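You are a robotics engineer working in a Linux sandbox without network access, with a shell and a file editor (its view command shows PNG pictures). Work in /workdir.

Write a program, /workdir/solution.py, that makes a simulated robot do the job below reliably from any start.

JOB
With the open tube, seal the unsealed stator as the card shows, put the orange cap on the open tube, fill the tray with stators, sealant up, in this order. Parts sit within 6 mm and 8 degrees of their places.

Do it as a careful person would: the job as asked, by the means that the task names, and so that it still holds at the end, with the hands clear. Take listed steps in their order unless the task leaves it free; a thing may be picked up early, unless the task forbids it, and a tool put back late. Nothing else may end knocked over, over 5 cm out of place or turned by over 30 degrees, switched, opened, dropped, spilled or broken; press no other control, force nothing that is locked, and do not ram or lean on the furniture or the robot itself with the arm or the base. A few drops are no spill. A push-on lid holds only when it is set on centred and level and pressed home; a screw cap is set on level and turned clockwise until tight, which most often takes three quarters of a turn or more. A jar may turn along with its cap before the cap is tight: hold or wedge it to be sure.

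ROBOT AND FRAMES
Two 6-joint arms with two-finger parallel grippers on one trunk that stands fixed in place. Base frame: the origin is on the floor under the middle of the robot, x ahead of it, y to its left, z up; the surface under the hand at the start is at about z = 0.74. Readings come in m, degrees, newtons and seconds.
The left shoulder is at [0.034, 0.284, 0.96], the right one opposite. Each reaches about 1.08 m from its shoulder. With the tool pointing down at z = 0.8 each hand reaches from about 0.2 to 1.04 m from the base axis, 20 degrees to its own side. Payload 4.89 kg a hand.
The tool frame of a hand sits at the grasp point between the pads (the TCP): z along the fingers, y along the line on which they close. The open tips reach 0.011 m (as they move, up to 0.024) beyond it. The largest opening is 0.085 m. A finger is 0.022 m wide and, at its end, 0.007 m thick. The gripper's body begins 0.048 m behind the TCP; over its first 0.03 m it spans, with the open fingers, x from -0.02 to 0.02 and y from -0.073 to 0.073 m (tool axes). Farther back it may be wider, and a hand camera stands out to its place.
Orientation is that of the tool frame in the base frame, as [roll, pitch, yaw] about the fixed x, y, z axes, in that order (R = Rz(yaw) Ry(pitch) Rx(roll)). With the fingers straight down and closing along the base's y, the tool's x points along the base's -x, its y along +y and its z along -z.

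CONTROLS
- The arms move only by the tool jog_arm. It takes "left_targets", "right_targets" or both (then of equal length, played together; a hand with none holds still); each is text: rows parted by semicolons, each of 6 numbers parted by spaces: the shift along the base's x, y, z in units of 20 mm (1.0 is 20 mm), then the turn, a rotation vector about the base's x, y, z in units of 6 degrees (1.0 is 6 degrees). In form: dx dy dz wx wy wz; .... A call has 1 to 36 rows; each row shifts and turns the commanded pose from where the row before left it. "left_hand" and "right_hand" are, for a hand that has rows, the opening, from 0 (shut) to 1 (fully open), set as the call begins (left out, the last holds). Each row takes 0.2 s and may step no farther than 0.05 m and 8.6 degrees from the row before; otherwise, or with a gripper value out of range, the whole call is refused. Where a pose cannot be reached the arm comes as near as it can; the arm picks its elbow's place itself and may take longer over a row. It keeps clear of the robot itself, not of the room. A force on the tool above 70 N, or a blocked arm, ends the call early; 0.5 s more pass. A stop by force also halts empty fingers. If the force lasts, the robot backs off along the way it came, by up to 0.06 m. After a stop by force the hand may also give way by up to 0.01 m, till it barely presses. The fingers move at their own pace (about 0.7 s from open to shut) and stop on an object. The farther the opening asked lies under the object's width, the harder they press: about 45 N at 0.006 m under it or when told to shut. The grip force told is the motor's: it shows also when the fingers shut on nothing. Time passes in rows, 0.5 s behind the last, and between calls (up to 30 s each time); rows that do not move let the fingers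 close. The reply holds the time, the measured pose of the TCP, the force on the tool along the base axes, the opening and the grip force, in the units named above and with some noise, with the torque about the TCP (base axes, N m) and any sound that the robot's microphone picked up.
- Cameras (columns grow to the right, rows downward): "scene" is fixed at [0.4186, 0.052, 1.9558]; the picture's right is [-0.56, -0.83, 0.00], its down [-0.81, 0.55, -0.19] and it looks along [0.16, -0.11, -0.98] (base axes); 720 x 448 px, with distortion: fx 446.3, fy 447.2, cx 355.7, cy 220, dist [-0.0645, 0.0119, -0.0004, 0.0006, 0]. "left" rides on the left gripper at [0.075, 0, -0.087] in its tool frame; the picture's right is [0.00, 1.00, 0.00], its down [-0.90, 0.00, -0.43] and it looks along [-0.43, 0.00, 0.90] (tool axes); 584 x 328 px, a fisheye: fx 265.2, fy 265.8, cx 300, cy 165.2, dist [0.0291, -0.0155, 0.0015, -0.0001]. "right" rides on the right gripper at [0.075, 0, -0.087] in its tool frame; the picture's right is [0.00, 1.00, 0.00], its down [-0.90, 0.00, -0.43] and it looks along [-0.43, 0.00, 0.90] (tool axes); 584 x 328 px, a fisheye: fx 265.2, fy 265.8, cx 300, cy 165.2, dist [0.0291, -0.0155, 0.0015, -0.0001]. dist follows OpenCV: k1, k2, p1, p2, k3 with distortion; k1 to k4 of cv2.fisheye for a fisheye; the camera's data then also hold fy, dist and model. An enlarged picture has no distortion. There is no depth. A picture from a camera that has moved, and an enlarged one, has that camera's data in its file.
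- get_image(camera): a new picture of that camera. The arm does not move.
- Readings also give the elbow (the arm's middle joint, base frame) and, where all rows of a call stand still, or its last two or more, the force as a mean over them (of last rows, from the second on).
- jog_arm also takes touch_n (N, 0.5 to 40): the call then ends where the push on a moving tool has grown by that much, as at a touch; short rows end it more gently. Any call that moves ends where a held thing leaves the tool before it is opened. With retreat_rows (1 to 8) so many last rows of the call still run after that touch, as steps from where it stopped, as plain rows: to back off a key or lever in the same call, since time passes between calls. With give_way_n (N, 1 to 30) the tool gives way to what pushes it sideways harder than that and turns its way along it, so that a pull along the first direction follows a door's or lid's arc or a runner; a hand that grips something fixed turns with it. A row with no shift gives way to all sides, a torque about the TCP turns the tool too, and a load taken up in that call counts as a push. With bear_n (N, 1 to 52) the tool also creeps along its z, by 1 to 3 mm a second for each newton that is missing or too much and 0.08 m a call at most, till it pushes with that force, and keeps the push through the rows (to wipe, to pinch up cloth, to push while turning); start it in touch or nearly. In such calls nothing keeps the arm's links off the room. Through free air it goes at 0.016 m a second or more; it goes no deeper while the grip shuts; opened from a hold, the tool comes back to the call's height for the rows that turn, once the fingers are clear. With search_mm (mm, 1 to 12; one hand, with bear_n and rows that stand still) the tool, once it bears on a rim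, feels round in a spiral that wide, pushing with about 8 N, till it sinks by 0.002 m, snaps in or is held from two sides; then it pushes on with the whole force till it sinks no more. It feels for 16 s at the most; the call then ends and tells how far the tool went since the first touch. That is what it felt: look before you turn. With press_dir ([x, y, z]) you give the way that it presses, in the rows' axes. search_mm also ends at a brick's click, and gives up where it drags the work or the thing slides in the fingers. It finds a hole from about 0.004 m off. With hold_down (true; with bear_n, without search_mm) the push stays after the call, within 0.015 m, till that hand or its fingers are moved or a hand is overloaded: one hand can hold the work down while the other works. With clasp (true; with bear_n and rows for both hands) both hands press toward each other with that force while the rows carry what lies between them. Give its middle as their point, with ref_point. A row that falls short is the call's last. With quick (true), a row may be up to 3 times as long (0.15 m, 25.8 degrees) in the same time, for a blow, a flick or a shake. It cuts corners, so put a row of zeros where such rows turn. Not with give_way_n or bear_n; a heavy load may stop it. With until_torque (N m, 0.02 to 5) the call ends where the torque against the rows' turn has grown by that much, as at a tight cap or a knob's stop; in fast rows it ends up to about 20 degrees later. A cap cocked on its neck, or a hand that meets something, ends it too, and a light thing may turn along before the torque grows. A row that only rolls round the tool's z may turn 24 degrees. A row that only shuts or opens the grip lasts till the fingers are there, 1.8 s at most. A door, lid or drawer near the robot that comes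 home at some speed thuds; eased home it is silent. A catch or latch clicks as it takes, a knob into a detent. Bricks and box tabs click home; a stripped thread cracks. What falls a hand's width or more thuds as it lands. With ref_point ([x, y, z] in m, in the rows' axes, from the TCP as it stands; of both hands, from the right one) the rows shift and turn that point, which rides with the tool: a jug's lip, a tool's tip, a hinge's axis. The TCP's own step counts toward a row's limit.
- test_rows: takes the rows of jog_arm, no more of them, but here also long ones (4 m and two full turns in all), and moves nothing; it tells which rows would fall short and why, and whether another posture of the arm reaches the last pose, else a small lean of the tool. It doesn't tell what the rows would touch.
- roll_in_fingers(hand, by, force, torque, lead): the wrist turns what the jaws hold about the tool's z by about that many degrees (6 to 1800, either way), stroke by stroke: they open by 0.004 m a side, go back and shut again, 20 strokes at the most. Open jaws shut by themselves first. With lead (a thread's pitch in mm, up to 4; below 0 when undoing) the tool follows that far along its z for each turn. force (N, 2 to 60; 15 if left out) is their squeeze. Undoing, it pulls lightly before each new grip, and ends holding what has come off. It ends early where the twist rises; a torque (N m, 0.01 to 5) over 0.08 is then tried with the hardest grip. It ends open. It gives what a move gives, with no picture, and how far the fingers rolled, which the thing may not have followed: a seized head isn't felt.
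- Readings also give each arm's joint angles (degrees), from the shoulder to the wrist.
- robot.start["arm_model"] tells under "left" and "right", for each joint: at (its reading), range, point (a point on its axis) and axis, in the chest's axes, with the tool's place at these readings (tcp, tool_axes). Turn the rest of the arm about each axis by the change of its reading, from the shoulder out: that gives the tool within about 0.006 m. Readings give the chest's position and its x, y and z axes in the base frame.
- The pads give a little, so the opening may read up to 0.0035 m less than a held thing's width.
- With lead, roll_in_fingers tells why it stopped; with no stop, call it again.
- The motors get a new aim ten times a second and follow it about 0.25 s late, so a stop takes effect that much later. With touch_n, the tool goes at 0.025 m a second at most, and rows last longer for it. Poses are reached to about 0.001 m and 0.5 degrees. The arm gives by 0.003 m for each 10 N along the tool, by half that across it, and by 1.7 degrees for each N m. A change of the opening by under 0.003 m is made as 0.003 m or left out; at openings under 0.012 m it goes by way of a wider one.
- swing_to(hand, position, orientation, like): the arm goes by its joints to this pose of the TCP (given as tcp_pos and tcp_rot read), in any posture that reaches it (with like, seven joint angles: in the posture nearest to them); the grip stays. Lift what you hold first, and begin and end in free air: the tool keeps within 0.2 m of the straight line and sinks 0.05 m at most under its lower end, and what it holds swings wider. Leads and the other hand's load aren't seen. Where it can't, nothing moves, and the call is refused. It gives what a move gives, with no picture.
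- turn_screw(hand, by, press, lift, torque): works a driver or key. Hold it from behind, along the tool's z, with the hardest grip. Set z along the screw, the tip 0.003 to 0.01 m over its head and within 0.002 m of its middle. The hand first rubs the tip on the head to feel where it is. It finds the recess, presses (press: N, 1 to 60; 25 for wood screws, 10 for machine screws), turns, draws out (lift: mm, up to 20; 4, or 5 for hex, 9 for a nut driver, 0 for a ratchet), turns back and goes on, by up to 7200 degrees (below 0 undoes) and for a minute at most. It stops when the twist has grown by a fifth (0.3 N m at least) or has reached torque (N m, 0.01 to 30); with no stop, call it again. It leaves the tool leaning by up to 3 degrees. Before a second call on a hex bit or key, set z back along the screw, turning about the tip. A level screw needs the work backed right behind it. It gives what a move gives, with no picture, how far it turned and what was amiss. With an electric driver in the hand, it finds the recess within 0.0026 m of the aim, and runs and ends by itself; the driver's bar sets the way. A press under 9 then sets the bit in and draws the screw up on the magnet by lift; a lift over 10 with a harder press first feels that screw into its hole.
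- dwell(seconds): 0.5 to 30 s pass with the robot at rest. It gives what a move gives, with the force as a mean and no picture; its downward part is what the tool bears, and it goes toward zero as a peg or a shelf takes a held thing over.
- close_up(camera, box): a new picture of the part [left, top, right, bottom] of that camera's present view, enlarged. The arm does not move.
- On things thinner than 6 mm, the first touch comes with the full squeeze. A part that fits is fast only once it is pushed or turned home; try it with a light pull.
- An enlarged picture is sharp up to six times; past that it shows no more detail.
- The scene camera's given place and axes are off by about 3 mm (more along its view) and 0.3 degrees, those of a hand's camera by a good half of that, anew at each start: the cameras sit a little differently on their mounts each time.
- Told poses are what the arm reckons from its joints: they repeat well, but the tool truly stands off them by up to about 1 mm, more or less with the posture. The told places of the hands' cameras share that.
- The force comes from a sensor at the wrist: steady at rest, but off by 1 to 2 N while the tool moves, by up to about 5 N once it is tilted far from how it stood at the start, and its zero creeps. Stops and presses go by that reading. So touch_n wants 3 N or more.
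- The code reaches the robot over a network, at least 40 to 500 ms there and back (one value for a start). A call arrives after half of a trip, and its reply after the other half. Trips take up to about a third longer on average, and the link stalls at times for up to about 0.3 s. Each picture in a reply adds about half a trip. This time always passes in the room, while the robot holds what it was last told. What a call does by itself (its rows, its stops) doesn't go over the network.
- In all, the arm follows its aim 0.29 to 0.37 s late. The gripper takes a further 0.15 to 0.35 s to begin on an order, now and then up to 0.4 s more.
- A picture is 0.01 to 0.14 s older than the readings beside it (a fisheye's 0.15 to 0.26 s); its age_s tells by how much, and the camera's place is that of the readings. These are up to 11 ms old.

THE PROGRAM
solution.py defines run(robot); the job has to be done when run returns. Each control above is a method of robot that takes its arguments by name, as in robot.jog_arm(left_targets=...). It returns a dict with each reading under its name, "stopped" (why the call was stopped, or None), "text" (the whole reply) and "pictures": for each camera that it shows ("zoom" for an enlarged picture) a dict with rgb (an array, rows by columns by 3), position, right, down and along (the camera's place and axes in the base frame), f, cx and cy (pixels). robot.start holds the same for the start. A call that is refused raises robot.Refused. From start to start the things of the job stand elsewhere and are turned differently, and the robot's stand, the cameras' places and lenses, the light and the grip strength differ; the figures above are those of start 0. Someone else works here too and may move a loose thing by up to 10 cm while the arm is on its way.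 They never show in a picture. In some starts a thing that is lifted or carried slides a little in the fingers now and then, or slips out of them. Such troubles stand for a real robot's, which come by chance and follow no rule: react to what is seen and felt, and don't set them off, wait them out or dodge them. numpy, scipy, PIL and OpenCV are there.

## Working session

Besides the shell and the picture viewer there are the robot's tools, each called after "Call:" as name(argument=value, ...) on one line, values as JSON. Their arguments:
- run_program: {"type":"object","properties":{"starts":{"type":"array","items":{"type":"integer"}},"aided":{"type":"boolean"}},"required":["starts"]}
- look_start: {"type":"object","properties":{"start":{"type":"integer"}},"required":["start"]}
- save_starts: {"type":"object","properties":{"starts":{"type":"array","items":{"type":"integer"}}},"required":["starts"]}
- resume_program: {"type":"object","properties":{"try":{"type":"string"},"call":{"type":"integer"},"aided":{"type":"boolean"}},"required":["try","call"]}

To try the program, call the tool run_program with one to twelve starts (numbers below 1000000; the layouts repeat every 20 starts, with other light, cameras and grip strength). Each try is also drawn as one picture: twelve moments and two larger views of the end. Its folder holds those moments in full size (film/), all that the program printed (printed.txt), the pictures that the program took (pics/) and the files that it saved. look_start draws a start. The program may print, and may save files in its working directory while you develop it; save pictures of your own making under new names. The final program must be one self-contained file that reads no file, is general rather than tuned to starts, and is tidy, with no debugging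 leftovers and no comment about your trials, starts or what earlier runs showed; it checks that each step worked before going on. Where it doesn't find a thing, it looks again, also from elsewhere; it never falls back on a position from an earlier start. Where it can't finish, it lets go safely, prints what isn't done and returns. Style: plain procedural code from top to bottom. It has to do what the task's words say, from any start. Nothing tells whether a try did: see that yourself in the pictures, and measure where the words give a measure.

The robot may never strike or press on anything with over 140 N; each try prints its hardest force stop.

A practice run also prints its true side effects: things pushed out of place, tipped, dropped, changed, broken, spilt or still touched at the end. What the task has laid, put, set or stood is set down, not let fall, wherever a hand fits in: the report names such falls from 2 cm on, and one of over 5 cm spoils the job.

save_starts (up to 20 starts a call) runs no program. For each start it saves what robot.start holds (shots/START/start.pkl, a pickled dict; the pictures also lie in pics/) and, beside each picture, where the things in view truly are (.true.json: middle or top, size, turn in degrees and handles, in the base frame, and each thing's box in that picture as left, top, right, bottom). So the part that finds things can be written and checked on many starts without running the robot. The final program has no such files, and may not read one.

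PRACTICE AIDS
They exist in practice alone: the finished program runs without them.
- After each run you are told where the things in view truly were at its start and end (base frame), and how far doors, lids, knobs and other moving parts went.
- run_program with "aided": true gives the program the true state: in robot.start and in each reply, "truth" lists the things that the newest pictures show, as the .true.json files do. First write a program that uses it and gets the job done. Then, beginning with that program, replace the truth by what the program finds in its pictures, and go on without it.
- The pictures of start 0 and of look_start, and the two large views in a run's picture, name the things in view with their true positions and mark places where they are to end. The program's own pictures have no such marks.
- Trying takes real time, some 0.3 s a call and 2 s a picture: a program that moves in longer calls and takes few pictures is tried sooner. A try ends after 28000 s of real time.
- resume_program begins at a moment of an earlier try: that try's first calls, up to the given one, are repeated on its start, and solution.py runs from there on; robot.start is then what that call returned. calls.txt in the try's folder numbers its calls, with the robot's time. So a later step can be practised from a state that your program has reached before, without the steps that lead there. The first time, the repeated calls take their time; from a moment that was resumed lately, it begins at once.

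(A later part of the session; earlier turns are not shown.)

```bash
cd /workdir; wc -l dev/parts/*; cat dev/build.sh; cat dev/parts/p1.py dev/parts/p2a.py
```

```text
  137 dev/parts/p1.py
  128 dev/parts/p2a.py
   60 dev/parts/p2b.py
   97 dev/parts/p2c.py
  147 dev/parts/p3a.py
  179 dev/parts/p3b.py
  132 dev/parts/p3c.py
  137 dev/parts/p3d.py
 1017 total
#!/bin/sh
cd /workdir; cat dev/parts/p1.py dev/parts/p2?.py dev/parts/p3?.py "$@" > solution.py; python3 -c "import ast;ast.parse(open('solution.py').read())"; wc -l solution.py
"""Seal the bare stator's eight joints, cap the tube, and fill the tray with twelve stators."""
from types import SimpleNamespace

import cv2
import numpy as np
from scipy.spatial.transform import Rotation

UP = np.array([0.0, 0.0, 1.0])
STILL = "0 0 0 0 0 0"
OPEN = 0.085
BASES = {"left": np.array([0.06, 0.42]), "right": np.array([0.06, -0.42])}
MOUNT = np.array([0.075, 0.0, -0.087])  # a hand's camera in its tool frame
TABLE = 0.74
TRAY = np.array([0.1905, 0.2305, 0.02])  # half length, half width and height of the rim
POCKETS = np.array([[x, y, 0.001] for x in (-0.12, 0, 0.12) for y in (-0.165, -0.055, 0.055, 0.165)])
# The card's red spots: radius (mm), angle from the tape, and the height (mm) at which a bead takes.
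JOINTS = [(20.6, -33.9, 24.5), (20.6, 38.8, 24.5), (20.6, 60.8, 24.5), (22.0, 140.5, 22.2),
          (22.6, 160.0, 22.6), (22.0, 183.3, 22.2), (22.6, 204.8, 22.6), (22.0, 228.0, 22.2)]
BEAD = 22  # cubic millimetres that cover a joint

world = SimpleNamespace()


# Geometry

def heading(angle):
    return np.array([np.cos(np.radians(angle)), np.sin(np.radians(angle)), 0.0])


def bearing(vector):
    return np.degrees(np.arctan2(vector[1], vector[0]))


def wrap(angle, around=0.0):
    return around + (angle - around + 180) % 360 - 180


def apart(one, other):
    """Distance as seen from above."""
    return np.linalg.norm(np.asarray(one)[..., :2] - np.asarray(other)[..., :2], axis=-1)


def at_height(place, height):
    return np.r_[place[:2], height]


def attitude(yaw, tilt):
    """Tool axes: fingers down and leaning toward the bearing yaw by tilt, with the camera behind them."""
    return Rotation.from_euler("ZY", [yaw, 180 - tilt], degrees=True).as_matrix()


# Arms

def reading(hand, name):
    return np.array(world.readings[f"{hand}_{name}"], float)


def tool(hand):
    axes = Rotation.from_euler("xyz", reading(hand, "tcp_rot"), degrees=True).as_matrix()
    return reading(hand, "tcp_pos"), axes


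def stance(hand):
    """Yaw and tilt of the tool; the yaw counts whole turns of the wrist."""
    axes, joints = tool(hand)[1], reading(hand, "joint angles")
    twist = joints[6] - joints[0] if hand == "left" else joints[0] - joints[6]
    yaw = wrap(bearing(axes[:, 1]) - 90, twist)
    return yaw, np.degrees(np.arctan2(axes[:, 2] @ heading(yaw), -axes[2, 2]))


def holds(hand):
    return reading(hand, "gripper_force") > 2.5 and reading(hand, "width") > 0.005


def jog(hand, rows, opening=None, **guards):
    """Play the rows; tell whether they ran to their end."""
    if opening is not None:
        guards[f"{hand}_hand"] = float(np.clip(opening / OPEN, 0, 1))
    world.readings = world.robot.jog_arm(**{f"{hand}_targets": ";".join(rows)}, **guards)
    return not world.readings["stopped"]


def row(shift, turn=(0.0, 0.0, 0.0)):
    return " ".join(f"{value:.5f}" for value in np.r_[np.divide(shift, 0.02), np.degrees(turn) / 6])


def move(hand, place, yaw=None, tilt=None, opening=None, step=0.04, **guards):
    """Take the TCP straight to a place and let it settle; tell whether it got there."""
    start, axes = tool(hand)
    first = np.array(stance(hand))
    last = np.array([first[0] if yaw is None else yaw, first[1] if tilt is None else tilt])
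    count = int(max(np.linalg.norm(place - start) / step, np.linalg.norm(last - first) / 7)) + 1
    rows = []
    for share in np.linspace(0, 1, count + 1)[1:]:
        following = attitude(*(first + share * (last - first)))
        rows.append(row((place - start) / count, Rotation.from_matrix(following @ axes.T).as_rotvec()))
        axes = following
    rows += [STILL] * 2
    ran = all(jog(hand, rows[i:i + 36], opening, **guards) for i in range(0, len(rows), 36))
    return ran and np.linalg.norm(tool(hand)[0] - place) < 0.005


def lower(hand, place, force=4):
    """Go the last bit slowly, stopping at a touch."""
    return move(hand, place, step=0.005, touch_n=force)


def rise(hand, height):
    tcp = tool(hand)[0]
    return tcp[2] > height or move(hand, at_height(tcp, height))


def grip(hand, opening):
    jog(hand, [STILL], opening)


def pause(seconds):
    world.readings = world.robot.dwell(seconds=seconds)


def park(hand):
    rise(hand, TABLE + 0.13)
    move(hand, np.array([0.42, 0.5 if hand == "left" else world.wall + 0.27, TABLE + 0.34]), 0, 0, OPEN)


# Pictures

def project(view, points):
    """Pixels at which a picture shows points of the base frame."""
    x, y, z = np.moveaxis((points - view["position"]) @ view["axes"], -1, 0)
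    radius = np.hypot(x, y) + 1e-12
    if view.get("model") == "fisheye":
        angle = np.arctan2(radius, z)
        scale = angle * np.polyval([*view["dist"][::-1], 1], angle ** 2) / radius
    else:
        scale = 1 / np.maximum(z, 1e-6)
    return np.stack([view["f"] * x * scale + view["cx"], view.get("fy", view["f"]) * y * scale + view["cy"]], -1)


def develop(picture):
    """A picture with its camera's axes and its three channels, all free of the exposure."""
    red, green, blue = np.moveaxis(picture["rgb"].astype(np.float32) + 8, -1, 0)
    return dict(picture, position=np.array(picture["position"], float),
                axes=np.column_stack([picture["right"], picture["down"], picture["along"]]),
                light=np.log(red + green + blue), yellow=np.log((red + green) / 2 / blue), orange=np.log(red / green))


def photo(hand, place=None, radius=None):
    """A picture from a hand's camera, whole or enlarged around a place."""
    tcp, axes = tool(hand)
    if place is None:
        picture = world.robot.get_image(camera=hand)["pictures"][hand]
    else:
        lens, local = world.lens[hand], (place - tcp) @ axes
        half = np.clip(lens["f"] * radius / np.linalg.norm(local - MOUNT), 24, 150)
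        middle = np.clip(project(lens, local), half, np.subtract(lens["light"].shape[::-1], half))
        box = [int(edge) for edge in np.r_[middle - half, middle + half]]
        picture = world.robot.close_up(camera=hand, box=box)["pictures"]["zoom"]
    view = develop(picture)
    view["position"] += axes @ world.mount_error[hand]
    return view


def look_down(hand, spot, tilt=-25):
    """A wide view from high over a spot."""
    sideways = (-0.1, 0.55) if hand == "left" else (world.wall + 0.25, 0.05)
    eye = np.array([np.clip(spot[0], 0.42, 0.76), np.clip(spot[1], *sideways), TABLE + 0.43])
    rise(hand, TABLE + 0.12)
    move(hand, eye - attitude(0, tilt) @ MOUNT, 0, tilt)
    return photo(hand)


def outlooks(hand, spot):
    """Wide views of a spot, each from somewhere else."""
    for shift in ((0.05, 0), (0.2, 0.08), (-0.05, -0.15), (-0.05, 0.18), (0.25, -0.18), (0.3, 0.25)):
        yield look_down(hand, spot[:2] + shift)


def sample(view, channel, points, blur=0.0):
    """A channel's values at points of the base frame, smoothed over blur; NaN outside the picture."""
    image = view[channel]
    sigma = blur * view["f"] / np.linalg.norm(points.reshape(-1, 3)[0] - view["position"])
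    if sigma > 0.4:
        image = cv2.GaussianBlur(image, (0, 0), sigma)
    pixels = project(view, points).astype(np.float32).reshape(-1, points.shape[-2], 2)
    return cv2.remap(image, pixels, None, cv2.INTER_LINEAR, borderValue=np.nan).reshape(points.shape[:-1])


def polar(radius, angle, height):
    """Points in metres, from radii and heights in millimetres and angles in degrees."""
    radius, angle, height = np.broadcast_arrays(radius, np.radians(angle), height)
    return np.stack([radius * np.cos(angle), radius * np.sin(angle), height], -1).reshape(-1, 3) / 1000


def unit(vectors):
    return vectors / np.linalg.norm(vectors, axis=-1, keepdims=True)


def frame(poses, eye=None):
    """Axes of a thing. A pose is x, y, z, then the yaw and the lean about the base's x and y.

    A round thing's pose ends with its axis instead: that is its z, and its x faces the eye.
    """
    if eye is not None:
        along = unit(poses[..., 3:])
        sideways = unit(np.cross(along, eye - poses[..., :3]))
        return np.stack([np.cross(sideways, along), sideways, along], -1)
    lean = Rotation.from_rotvec(np.radians(poses[..., [4, 5, 5]] * [1, 1, 0]))
    return (lean * Rotation.from_rotvec(np.radians(poses[..., 3:4]) * UP)).as_matrix()


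def placed(poses, points, eye=None):
    return poses[..., None, :3] + points @ np.swapaxes(frame(poses, eye), -1, -2)


def likeness(views, model, poses, scale):
    """How well the pictures show a model at each pose, from -1 to 1.

    A model lists pairs of points, the first higher than the second in a channel by about some contrast.
    """
    total = weights = 0.0
    for channel, high, low, contrast, weight in model(1000 * scale):
        for view in views:
            points = placed(poses, np.vstack([high, low]), view["position"] if model in ROUND else None)
            values = sample(view, channel, points, scale / 2)
            steps = np.nan_to_num(values[..., :len(high)] - values[..., len(high):]) / contrast
            total = total + weight * np.mean(steps / (1 + np.abs(steps)), -1)
            weights += weight
    return total / weights


def scatter(centre, reach, count):
    """Poses strewn evenly around one."""
    return centre + np.multiply(reach, np.random.default_rng(0).uniform(-1, 1, (count, len(centre))))


def fit(views, model, seeds, spread, scale, finest, count=300):
    """Breed the best poses, in ever smaller steps and ever finer detail; give the best and its likeness."""
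    dice = np.random.default_rng(0)
    poses, spread = np.atleast_2d(seeds), np.array(spread, float)
    for _ in range(16):
        poses = poses[np.argsort(-likeness(views, model, poses, scale))[:count // 15]]
        parents, aunts, uncles = poses[dice.integers(len(poses), size=(3, count))]
        poses = np.vstack([poses, parents + 0.5 * (aunts - uncles) * dice.integers(2, size=(count, 1))
                           + spread * dice.normal(size=parents.shape) * dice.random((count, 1))])
        if model in ROUND:
            poses[:, 3:] = unit(poses[:, 3:])
        spread, scale = spread * 0.8, max(finest, scale * 0.8)
    scores = likeness(views, model, poses, finest)
    return poses[np.argmax(scores)], scores.max()


def plan(centre, reach, cells):
    """A level square of points."""
    steps = np.linspace(-reach, reach, cells)
    return centre + np.stack(np.meshgrid(steps, steps, 0, indexing="ij"), -1)[:, :, 0]


def patches(view, centre, reach, level):
    """Points and area of each patch on a level square that is yellower than the bench by that much."""
    grid = plan(centre, reach, 500)
    mask = np.nan_to_num(sample(view, "yellow", grid), nan=-9) > np.median(view["yellow"]) + level
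    count, labels = cv2.connectedComponents(mask.astype(np.uint8))
    points, labels = grid[mask], labels[mask]
    return [(points[labels == label], np.sum(labels == label) * (reach / 250) ** 2) for label in range(1, count)]
```

```bash
cd /workdir; cat dev/parts/p2b.py dev/parts/p2c.py
```

```text
# What the things look like; gap is the fineness of detail in millimetres

def blot_model(gap):
    """A stator from afar: a dark disc with a yellow tape."""
    around, tape = np.arange(0, 360, 10), np.linspace(-14, 14, 5)
    return [("light", polar(45 + gap, around, 13), polar(33, around, 20), 0.5, min(1.5, gap / 2)),
            ("yellow", polar(33, tape, 25 - tape ** 2 / 50), polar(33, tape + 180, 25), 0.5, 1)]


def stator_model(gap):
    """A stator from near: also the hub's bright ring, its two holes and the dots on the poles."""
    twice, cross = np.arange(0, 720, 15), polar(1, [0, 90, 180, 270], 0)
    beside = 14.9 + np.where(twice < 360, -1, 1) * (0.8 + 1.4 * gap)
    holes = polar(19.4, np.repeat([-67.5, 112.5], 4), 20.6)
    dots = polar(31.3, np.repeat(np.arange(45, 360, 45), 4), 23.6)
    pairs = [("light", polar(14.9 + gap / 4, twice, 21), polar(beside, twice, 21), 0.5, 2),
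             ("light", holes + (2.6 + gap / 2) * np.tile(cross, (2, 1)), holes, 0.5, 1),
             ("light", dots + 1.8 * np.tile(cross, (7, 1)), dots, 0.3, 1)]
    return blot_model(gap) + pairs[:3 if gap < 1.5 else 2]


def tray_model(gap):
    """The clear tray is yellower than the bench, most so along its rim."""
    runs = np.linspace(-0.95, 0.95, 25)
    rim = np.array([point for side in (-1, 1) for run in runs for point in ([side, run, 1], [run, side, 1])])
    outward = np.trunc(rim) * [1, 1, 0] * (1 + gap) / 1000
    return [("yellow", rim * TRAY - outward, rim * TRAY + outward, 0.05, 1)]


def flanks(radii, heights, offset):
    return polar(np.maximum(np.tile(radii, 2) + offset, 0), np.repeat([90, -90], len(radii)), np.tile(heights, 2))


def nozzle_model(gap):
    """The tube's dark cone, from the drop at its tip to the white neck."""
    run, front = np.linspace(4, 34, 16), np.linspace(-45, 45, 5)
    radii = 1.08 + 0.1125 * run
    return [("light", flanks(radii, run, 0.2 + gap), flanks(radii, run, -0.2 - gap), 0.5, 2),
            ("light", polar(5.2 + gap, front, 38.2 + gap), polar(5, front, 37.9 - gap), 0.5, 1)]


def tube_model(gap):
    """The nozzle, and the black band near the tail."""
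    across = np.tile([-10, -7, 7, 10], 2)
    ends, outward = np.repeat([116, 140], 4), np.repeat([-1, 1], 4) * (3 + gap)
    band = [polar(np.hypot(across, 6), np.degrees(np.arctan2(across, 6)), ends + side * outward) for side in (1, -1)]
    return nozzle_model(gap) + [("light", *band, 0.5, 1.5)]


def cap_model(gap):
    """The orange cap, from its mouth up."""
    run, front = np.r_[np.linspace(1.5, 7, 6), np.linspace(12, 38, 8)], np.linspace(-60, 60, 7)
    radii = np.where(run < 9, 7, np.interp(run, [9, 40], [5.75, 3.5]))
    return [("yellow", flanks(radii, run, -0.2 - gap), flanks(radii, run, 0.2 + gap), 0.5, 2),
            ("yellow", polar(7, front, 0.2 + gap), polar(7, front, -0.2 - gap), 0.5, 1)]


ROUND = (nozzle_model, tube_model, cap_model)


# Finding things in pictures

def fit_stator(view, guess, reach, rise=0.0, lean=0.0):
    """The pose of the stator near a guess, and its likeness."""
    seeds = scatter(np.r_[guess[:3], 0, 0, 0], [reach, reach, rise, 180, lean, lean], 20000 if lean else 4000)
    spread = np.array([0.003, 0.003, min(rise, 0.005), 15, min(lean, 8), min(lean, 8)])
    pose, _ = fit([view], stator_model, seeds, spread, 0.003, 0.0003, 600)
    return fit([view], stator_model, pose, spread / 4, 0.0005, 0.0003)


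def free_fit(view, pose):
    """A stator's pose refined in all six of its freedoms, and its likeness."""
    return fit([view], stator_model, pose, [0.001, 0.001, 0.003, 2, 3, 3], 0.001, 0.0003)


def hub(pose):
    return placed(pose, 0.021 * UP[None])[0]


def lean(pose):
    return np.hypot(pose[4], pose[5])


def bare_joints(view, pose):
    """How many of a stator's joints still shine."""
    around = plan(np.zeros(3), 0.001, 5).reshape(-1, 3)
    radii, angles, _ = np.transpose(JOINTS)
    joints = sample(view, "light", placed(pose, polar(radii, angles, 22.5))[:, None] + around)
    plastic = sample(view, "light", placed(pose, polar(23, [85, 95, 245, 255], 21))[:, None] + around)
    return np.sum(np.median(joints, 1) > np.median(plastic) + 0.7)


def fit_tray(view, guess):
    seeds = scatter(np.r_[guess[:2], TABLE, 0, 0, 0], [0.16, 0.16, 0, 30, 0, 0], 10000)
    return fit([view], tray_model, seeds, [0.01, 0.01, 0, 3, 0, 0], 0.015, 0.0015)


def yellow_spots(view, level):
    found = patches(view, at_height(view["position"], TABLE + 0.02), 0.45, level)
    return [points.mean(0) for points, area in found if 30e-6 < area < 1200e-6]


def spot_stators(view):
    """Places in a wide view where a tape may belong to a stator, each with its likeness."""
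    found = []
    for tape in yellow_spots(view, 0.7):
        seeds = [np.r_[at_height(tape - 0.033 * heading(yaw), TABLE), yaw, 0, 0] for yaw in range(0, 360, 10)]
        pose, score = fit([view], blot_model, seeds, [0.004, 0.004, 0, 8, 0, 0], 0.005, 0.004, 60)
        found.append((pose[:3], score))
    return found


def lying(tip, yaw):
    """The pose of a tube on the bench with its tail toward yaw."""
    return np.r_[at_height(tip, TABLE + 0.0193), heading(yaw) - 0.105 * UP]


def spot_tube(view, guess):
    """The pose of the lying tube in a wide view, sought by the yellow word on its band and around a guess."""
    seeds = [lying(word - 0.128 * heading(yaw), yaw) for word in yellow_spots(view, 0.25) for yaw in range(0, 360, 3)]
    seeds += [lying(pose, pose[2]) for pose in scatter(np.r_[guess[:2], 0], [0.1, 0.1, 180], 20000)]
    return fit([view], tube_model, seeds[:32000], [0.004, 0.004, 0, 0.03, 0.03, 0], 0.004, 0.0015, 600)


def spot_caps(view, guess, reach):
    """The points of each orange patch that has a cap's size, the nearest to the guess first."""
    found = [points for points, area in patches(view, at_height(guess, TABLE + 0.01), reach, 0.5)
             if 70e-6 < area < 900e-6
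             and 0.26 < np.median(sample(view, "orange", points[:, None])) - np.median(view["orange"]) < 0.6]
    return sorted(found, key=lambda points: apart(points.mean(0), guess))


def spot_wall(view):
    """The y at which the bench ends at the wall on the right, and how clearly the colour changes there."""
    below = view["position"] + 0.25 * view["axes"][:, 2]
    grid = plan(at_height(below - [0, 0.35, 0], TABLE), 0.3, 301)[75:-75]
    steps = 0.0
    for channel in ("yellow", "orange"):
        values = sample(view, channel, grid, 0.002)
        steps = steps + np.abs(np.median(np.nan_to_num(values[:, 6:] - values[:, :-6]), 0))
    return grid[0, 3 + np.argmax(steps), 1], steps.max()


def bead_volume(view, pose):
    """Cubic millimetres of the round bead at the nozzle's tip."""
    radii, sinks, sides = (values.reshape(-1, 1) for values in np.meshgrid(
        np.arange(0.8, 3.5, 0.04), np.linspace(-1.5, 0.7, 31), np.linspace(-0.5, 0.5, 7)))
    arc = np.radians(np.linspace(-110, 110, 23))
    brightness = []
    for reach in (radii + 0.2, radii - 0.2):
        across, along = sides + reach * np.sin(arc), radii * sinks - reach * np.cos(arc)
        points = placed(pose, polar(across, 90, along), view["position"]).reshape(len(radii), -1, 3)
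        brightness.append(sample(view, "light", points, 0.00005))
    best = np.argmax(np.mean(np.minimum(np.nan_to_num(brightness[0] - brightness[1]), 0.6), 1))
    return 4.19 * radii[best, 0] ** 3
```

```bash
cd /workdir; cat dev/parts/p3a.py dev/parts/p3b.py
```

```text
# Getting to know the place

def get_bearings(robot):
    """Note how the cameras sit on the hands, and find the wall, the tray and the row of things before it."""
    world.robot, world.readings = robot, robot.start
    world.lens, world.mount_error, world.seated = {}, {}, set()
    for hand in BASES:
        view, (tcp, axes) = develop(robot.start["pictures"][hand]), tool(hand)
        world.lens[hand] = dict(view, position=(view["position"] - tcp) @ axes, axes=axes.T @ view["axes"])
        world.mount_error[hand] = np.zeros(3)
    world.wall, clearness = spot_wall(develop(robot.start["pictures"]["right"]))
    for tilt in (-10, -25):
        if clearness < 0.05:
            move("right", tool("right")[0] + 0.04 * UP, 0, tilt)
            world.wall, clearness = spot_wall(photo("right"))
    if clearness < 0.05:
        raise RuntimeError("the end of the bench was not found")
    world.tray = np.r_[(tool("left")[0] + tool("right")[0]) / 2 + [0.1, 0, 0], 0, 0, 0]
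    park("left")
    see_tray("right")


def see_tray(hand):
    """Find where the tray stands now; give the wide view."""
    side = 1 if hand == "left" else -1
    for shift in ((-0.08, 0.1), (-0.08, 0.1), (0, 0), (-0.16, 0.04), (0.06, 0.16), (-0.1, -0.1)):
        guess = world.tray
        view = look_down(hand, guess[:2] + np.multiply(shift, [1, side]), -12)
        pose, score = fit_tray(view, guess)
        if score > 0.27:
            world.tray = pose
            if apart(pose, guess) < 0.06:
                return view
    raise RuntimeError("the tray was not found")


def on_tray(place, margin):
    return np.all(np.abs((place - world.tray[:3]) @ frame(world.tray))[:2] < TRAY[:2] + margin)


def strain(hand, place, yaw, tilt):
    """How ill a stance suits a place: by the arm's reach and twist, the wall, and the card behind the tray."""
    axes = attitude(yaw, tilt)
    wrist = place - 0.242 * axes[:, 2]
    reach, outward = apart(wrist, BASES[hand]), bearing(wrist[:2] - BASES[hand])
    way = outward - np.degrees(np.arcsin(min(0.134 / reach, 1)))
    forearm = wrist + 0.19 * heading(way - 90) - 0.1 * heading(way)
    rightmost = min(forearm[1], (place + axes @ MOUNT)[1] - 0.02)
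    excess = [reach - 0.88, 3 * (world.wall + 0.025 - rightmost), wrist[0] - world.tray[0] - 0.16,
              (abs(yaw - outward) - 135) / 500, (tilt - 20) / 200]
    return 1000 * np.maximum(excess, 0).sum() + abs(tilt) + tilt / 10 + abs(yaw - outward) / 30


def pocket_stance(hand, pocket, tilt):
    """Strain, yaw and lowest TCP height for a pocket; fingers go deeper where they lie toward other pockets."""
    options = []
    for turn in (-90, 0, 90):
        roomy = abs(POCKETS[pocket, 0 if turn else 1]) < 0.1
        yaw, height = world.tray[3] + turn, TABLE + (0.0365 if roomy else 0.0435) + 0.00017 * abs(tilt)
        options.append((strain(hand, placed(world.tray, POCKETS)[pocket], yaw, tilt) + 5 * (not roomy), yaw, height))
    return min(options)


def plan_grasp(hand, pose, others=(), pocket=None):
    """Yaw and tilt for taking a stator, and the tilt at which the hand will then hold it level."""
    normal = frame(pose)[:, 2] if lean(pose) > 8 else UP
    yaws = (bearing(normal), bearing(-normal)) if lean(pose) > 8 else range(-135, 136, 15)
    skews = {skew: abs(skew) if pocket is None else pocket_stance(hand, pocket, skew)[0] for skew in range(-33, 25, 3)}
    options = []
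    for yaw in yaws:
        square = np.degrees(np.arctan2(-normal @ heading(yaw), normal[2]))
        crowding = 0.0
        for finger in hub(pose) + np.outer([-0.047, 0.047], heading(yaw + 90)):
            crowding += sum(2000 * max(0, 0.058 - apart(finger, other)) for other in others)
            crowding += 10 * sum(on_tray(finger, margin) for margin in (0.005, 0.012, 0.02))
        options += [(strain(hand, hub(pose), yaw, square + skew) + cost + crowding, yaw, square + skew, skew)
                    for skew, cost in skews.items()]
    return min(options)[1:]


def inspect(hand, place, others=(), pocket=None):
    """Hover over a stator and look closely; give its pose and the picture, or None for a pose."""
    pose = np.r_[at_height(place, TABLE), 0, 0, 0]
    for _ in range(3):
        yaw, tilt, _ = plan_grasp(hand, pose, others, pocket)
        move(hand, hub(pose) - 0.11 * attitude(yaw, tilt)[:, 2], yaw, tilt, OPEN)
        view, guess = photo(hand, hub(pose), 0.075), pose
        pose, score = fit_stator(view, at_height(guess, TABLE), 0.03)
        if score < 0.57:
            raised = fit_stator(view, at_height(guess, TABLE + 0.025), 0.035, 0.025, 50)
            pose, score = max(free_fit(view, pose), raised, key=lambda found: found[1])
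        if score > 0.5 and apart(hub(pose), hub(guess)) < 0.02 and apart(pose[4:], guess[4:]) < 10:
            return pose, view
        if score < 0.28:
            break
    return None, view


def find_stator(guess, wanted):
    """With the right hand, the pose of the stator nearest to a guess whose close picture is as wanted."""
    tried = []
    for view in outlooks("right", guess):
        places = [place for place, score in spot_stators(view) if score > 0.45 and apart(place, guess) < 0.25]
        for place in sorted(places, key=lambda place: apart(place, guess)):
            if all(apart(place, other) > 0.02 for other in tried):
                pose, close = inspect("right", place)
                if pose is not None and wanted(close, pose):
                    return pose
                if pose is not None:
                    tried.append(pose)
    raise RuntimeError("the unsealed stator was not found")


def calibrate(hand, pose):
    """Correct a camera's place on its hand by three looks at a stator on the bench; tell whether they agree."""
    equations, targets = [], []
    for yaw in (-90, 0, 90):
        move(hand, hub(pose) + 0.11 * UP, yaw, 0)
        view = photo(hand, hub(pose), 0.05)
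        found, score = free_fit(view, fit_stator(view, pose, 0.01)[0])
        if score < 0.5:
            return False
        equations.append(np.hstack([tool(hand)[1], -np.eye(3)[:, :2]]))
        targets.append((TABLE + 0.021) * UP - hub(found))
    equations, targets = np.vstack(equations), np.concatenate(targets)
    solution = np.linalg.lstsq(equations, targets, rcond=None)[0]
    if np.abs(equations @ solution - targets).max() > 0.002:
        return False
    world.mount_error[hand] += solution[:3]
    pose[:2] = solution[3:]
    return True


def find_unsealed():
    """Find the stator with bare joints, and calibrate both cameras on it."""
    pose, waiting = world.tray - [0.28, 0, 0, 0, 0, 0], ["right", "left"]
    for _ in range(4):
        pose = find_stator(pose, lambda view, found: bare_joints(view, found) >= 3)
        if "right" in waiting and calibrate("right", pose):
            waiting.remove("right")
        park("right")
        if "right" not in waiting and calibrate("left", pose):
            return pose
        park("left")
    raise RuntimeError("the cameras could not be calibrated")


# The tube

def nozzle():
    """The pose of the tube in the left hand: its tip, and the way to its tail."""
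    tcp, axes = tool("left")
    return np.r_[tcp + axes @ world.held[:3], axes @ world.held[3:]]


def note_nozzle(pose):
    tcp, axes = tool("left")
    world.held = np.r_[(pose[:3] - tcp) @ axes, unit(pose[3:]) @ axes]


def point_nozzle(tip, yaw, elevation, **how):
    """Take the held tube's tip to a place, with its tail toward yaw and its nozzle raised by the elevation."""
    tilt = np.degrees(np.arctan2(-world.held[3], -world.held[5])) - 90 - elevation
    return move("left", tip - attitude(yaw, tilt) @ world.held[:3], yaw, tilt, **how) and holds("left")


def watch(place):
    """Aim the right camera at a place from the side."""
    move("right", place + 0.233 * (UP - heading(120)) - attitude(120, 20) @ MOUNT, 120, 20)


def glance(guess):
    """The nozzle's pose at a guess's height and the volume of its bead, by the left camera; or two Nones."""
    view = photo("left", guess[:3] + 0.018 * guess[3:], 0.032)
    seeds = scatter(guess, [0.008, 0.008, 0, 0.1, 0.1, 0], 3000)
    pose, score = fit([view], nozzle_model, seeds, [0.001, 0.001, 0, 0.01, 0.01, 0], 0.001, 0.0002)
    return (pose, bead_volume(view, pose)) if score > 0.33 else (None, None)


def see_nozzle(shift=0.0):
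    """Measure the held nozzle with both cameras, the right one's place mended by a shift; give its bead, or None."""
    guess = nozzle()
    views = [photo(hand, guess[:3] + 0.018 * guess[3:], 0.035) for hand in BASES]
    views[1]["position"] += shift
    seeds = scatter(guess, [0.008, 0.008, 0.008, 0.15, 0.15, 0.15], 10000)
    pose, score = fit(views, nozzle_model, seeds, [0.001, 0.001, 0.001, 0.02, 0.02, 0.02], 0.002, 0.0002, 600)
    if score < 0.33:
        return None
    note_nozzle(pose)
    return bead_volume(views[0], pose)


def find_tube():
    """The pose of the tube on the bench, from close above it."""
    for view in outlooks("left", world.tube):
        pose, score = spot_tube(view, world.tube)
        if score < 0.4:
            continue
        middle = pose[:3] + 0.075 * pose[3:]
        move("left", at_height(middle, TABLE + 0.16), wrap(bearing(pose[3:]), -15), 0, 0.045)
        seeds = scatter(lying(pose, bearing(pose[3:])), [0.015, 0.015, 0, 0.15, 0.15, 0], 4000)
        pose, score = fit([photo("left", middle, 0.09)], tube_model, seeds, [0.002, 0.002, 0, 0.02, 0.02, 0],
                          0.002, 0.0005)
        if score > 0.42:
            return pose
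    raise RuntimeError("the tube was not found")


def straddle_tube(tilt):
    """Bring the open left fingers around the lying tube's body at this tilt; give the volume of its bead."""
    for _ in range(8):
        close = np.linalg.norm(tool("left")[0] - world.tube[:3] - 0.08 * world.tube[3:]) < 0.03
        pose, volume = glance(world.tube) if close else (None, None)
        if pose is None:
            grip("left", 0.045)
            pose = find_tube()
        yaw = wrap(bearing(pose[3:]), -15)
        world.tube = lying(pose, yaw)
        body = at_height(pose[:3] + 0.0785 * heading(yaw), TABLE + 0.011)
        tcp = body - (0.0145 + max(0, tilt) / 1e4) * attitude(yaw, tilt)[:, 2] + max(0, -tilt) / 1.2e4 * UP
        if volume is None:
            move("left", tcp + 0.04 * UP, yaw, tilt)
        elif np.linalg.norm(tool("left")[0] - tcp) < 0.0025 and np.abs(np.subtract(stance("left"), (yaw, tilt))).max() < 3:
            note_nozzle(world.tube)
            return volume
        move("left", tcp, yaw, tilt, step=0.005, touch_n=4)
    raise RuntimeError("the tube could not be reached")


def close_on_tube(purpose, wanted):
    """Close on the tube with about the wanted force; give the force felt, and learn from it for the next time."""
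    grip("left", world.slack[purpose] - wanted / 5500)
    force = reading("left", "gripper_force")
    world.slack[purpose] += np.clip((force - wanted) / 7000, -0.001, 0.002)
    return force


def lift_tube():
    """Lift the straddled tube in a grip too light to make it flow; tell whether it is held."""
    for _ in range(6):
        if 4.8 < close_on_tube("carry", 6.7) < 8.5:
            return rise("left", tool("left")[0][2] + 0.03) and holds("left")
        grip("left", 0.036)
    return False


def lay_tube():
    """Lay the tube, if it is still held, where it was at first, and open the fingers."""
    tip, yaw = world.tube_home[:3], wrap(bearing(world.tube_home[3:]), -15)
    if holds("left") and point_nozzle(tip + 0.03 * UP, yaw, 6):
        point_nozzle(tip, yaw, 6, step=0.004, touch_n=3)
    world.tube = nozzle()
    grip("left", 0.045)


# Sealing

def draw_bead():
    """Squeeze the lying tube in pulses until a bead for one joint hangs at its tip."""
    volume = straddle_tube(-40)
    if world.tube_home is None:
        world.tube_home = world.tube
    for _ in range(12):
        if volume > BEAD:
            return
        force = close_on_tube("squeeze", world.squeeze)
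        grip("left", 0.036)
        before, volume = volume, straddle_tube(-40)
        if volume - before < 12 and force > world.squeeze - 1.5:
            world.squeeze = min(world.squeeze + 1, 17)
        elif volume - before > 45:
            world.squeeze -= 1
    raise RuntimeError("no sealant comes out")


def dab(stator, witnessed, joint):
    """Touch the held tube's bead on a joint; tell whether it stayed there, or give None if the stator has moved."""
    track = world.tube_home[:3] + np.outer(np.arange(0, 0.17, 0.01), world.tube_home[3:])
    station = at_height(min(track, key=lambda place: abs(apart(place, stator) - 0.1)), TABLE + 0.04)
    volume = point_nozzle(station, 30, -56) and see_nozzle((stator - witnessed)[:3])
    if not (volume and volume > 0.7 * BEAD and point_nozzle(joint + 0.012 * UP, 30, -56)):
        return False
    found, score = fit_stator(photo("right", hub(stator), 0.045), witnessed, 0.01)
    unmoved = score > 0.2 and apart(found, witnessed) < 0.001 and abs(wrap(found[3] - witnessed[3])) < 3
    if unmoved:
        point_nozzle(joint, 30, -56, step=0.004)
        pause(3)
    if not (point_nozzle(joint + 0.018 * UP, 30, -56) and point_nozzle(station, 30, -56)):
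        return False
    left_over = glance(nozzle())[1]
    return left_over is not None and left_over < volume / 2 if unmoved else None


def seal_joints(stator, bare):
    """Put a bead on each joint in the list and strike it off; stop early if the stator has moved."""
    watch(hub(stator))
    move("left", hub(stator) + 0.039 * heading(30) + 0.098 * UP, 30, 22)
    sightings = [fit_stator(photo(hand, hub(stator), 0.045), stator, 0.015) for hand in BASES]
    (stator, _), (witnessed, _) = sightings
    misses = 0
    while bare and misses < 4 and min(score for _, score in sightings) > 0.3:
        draw_bead()
        joint = placed(stator, polar(*bare[0]))[0] - 0.0005 * misses * UP
        sealed = lift_tube() and dab(stator, witnessed, joint)
        lay_tube()
        if sealed is None:
            return
        misses = 0 if sealed else misses + 1
        if sealed:
            bare.pop(0)


def seal_stator():
    world.stator = find_unsealed()
    world.tube, world.tube_home = lying(world.stator[:3] + [0, 0.1, 0], 90), None
    world.slack, world.squeeze = {"carry": 0.0288, "squeeze": 0.029}, 13.0
    bare = list(JOINTS)
    for _ in range(5):
        seal_joints(world.stator, bare)
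        park("left")
        world.stator = find_stator(world.stator, lambda view, found: True)
        if not bare:
            return
    raise RuntimeError(f"{len(bare)} joints are still bare")
```

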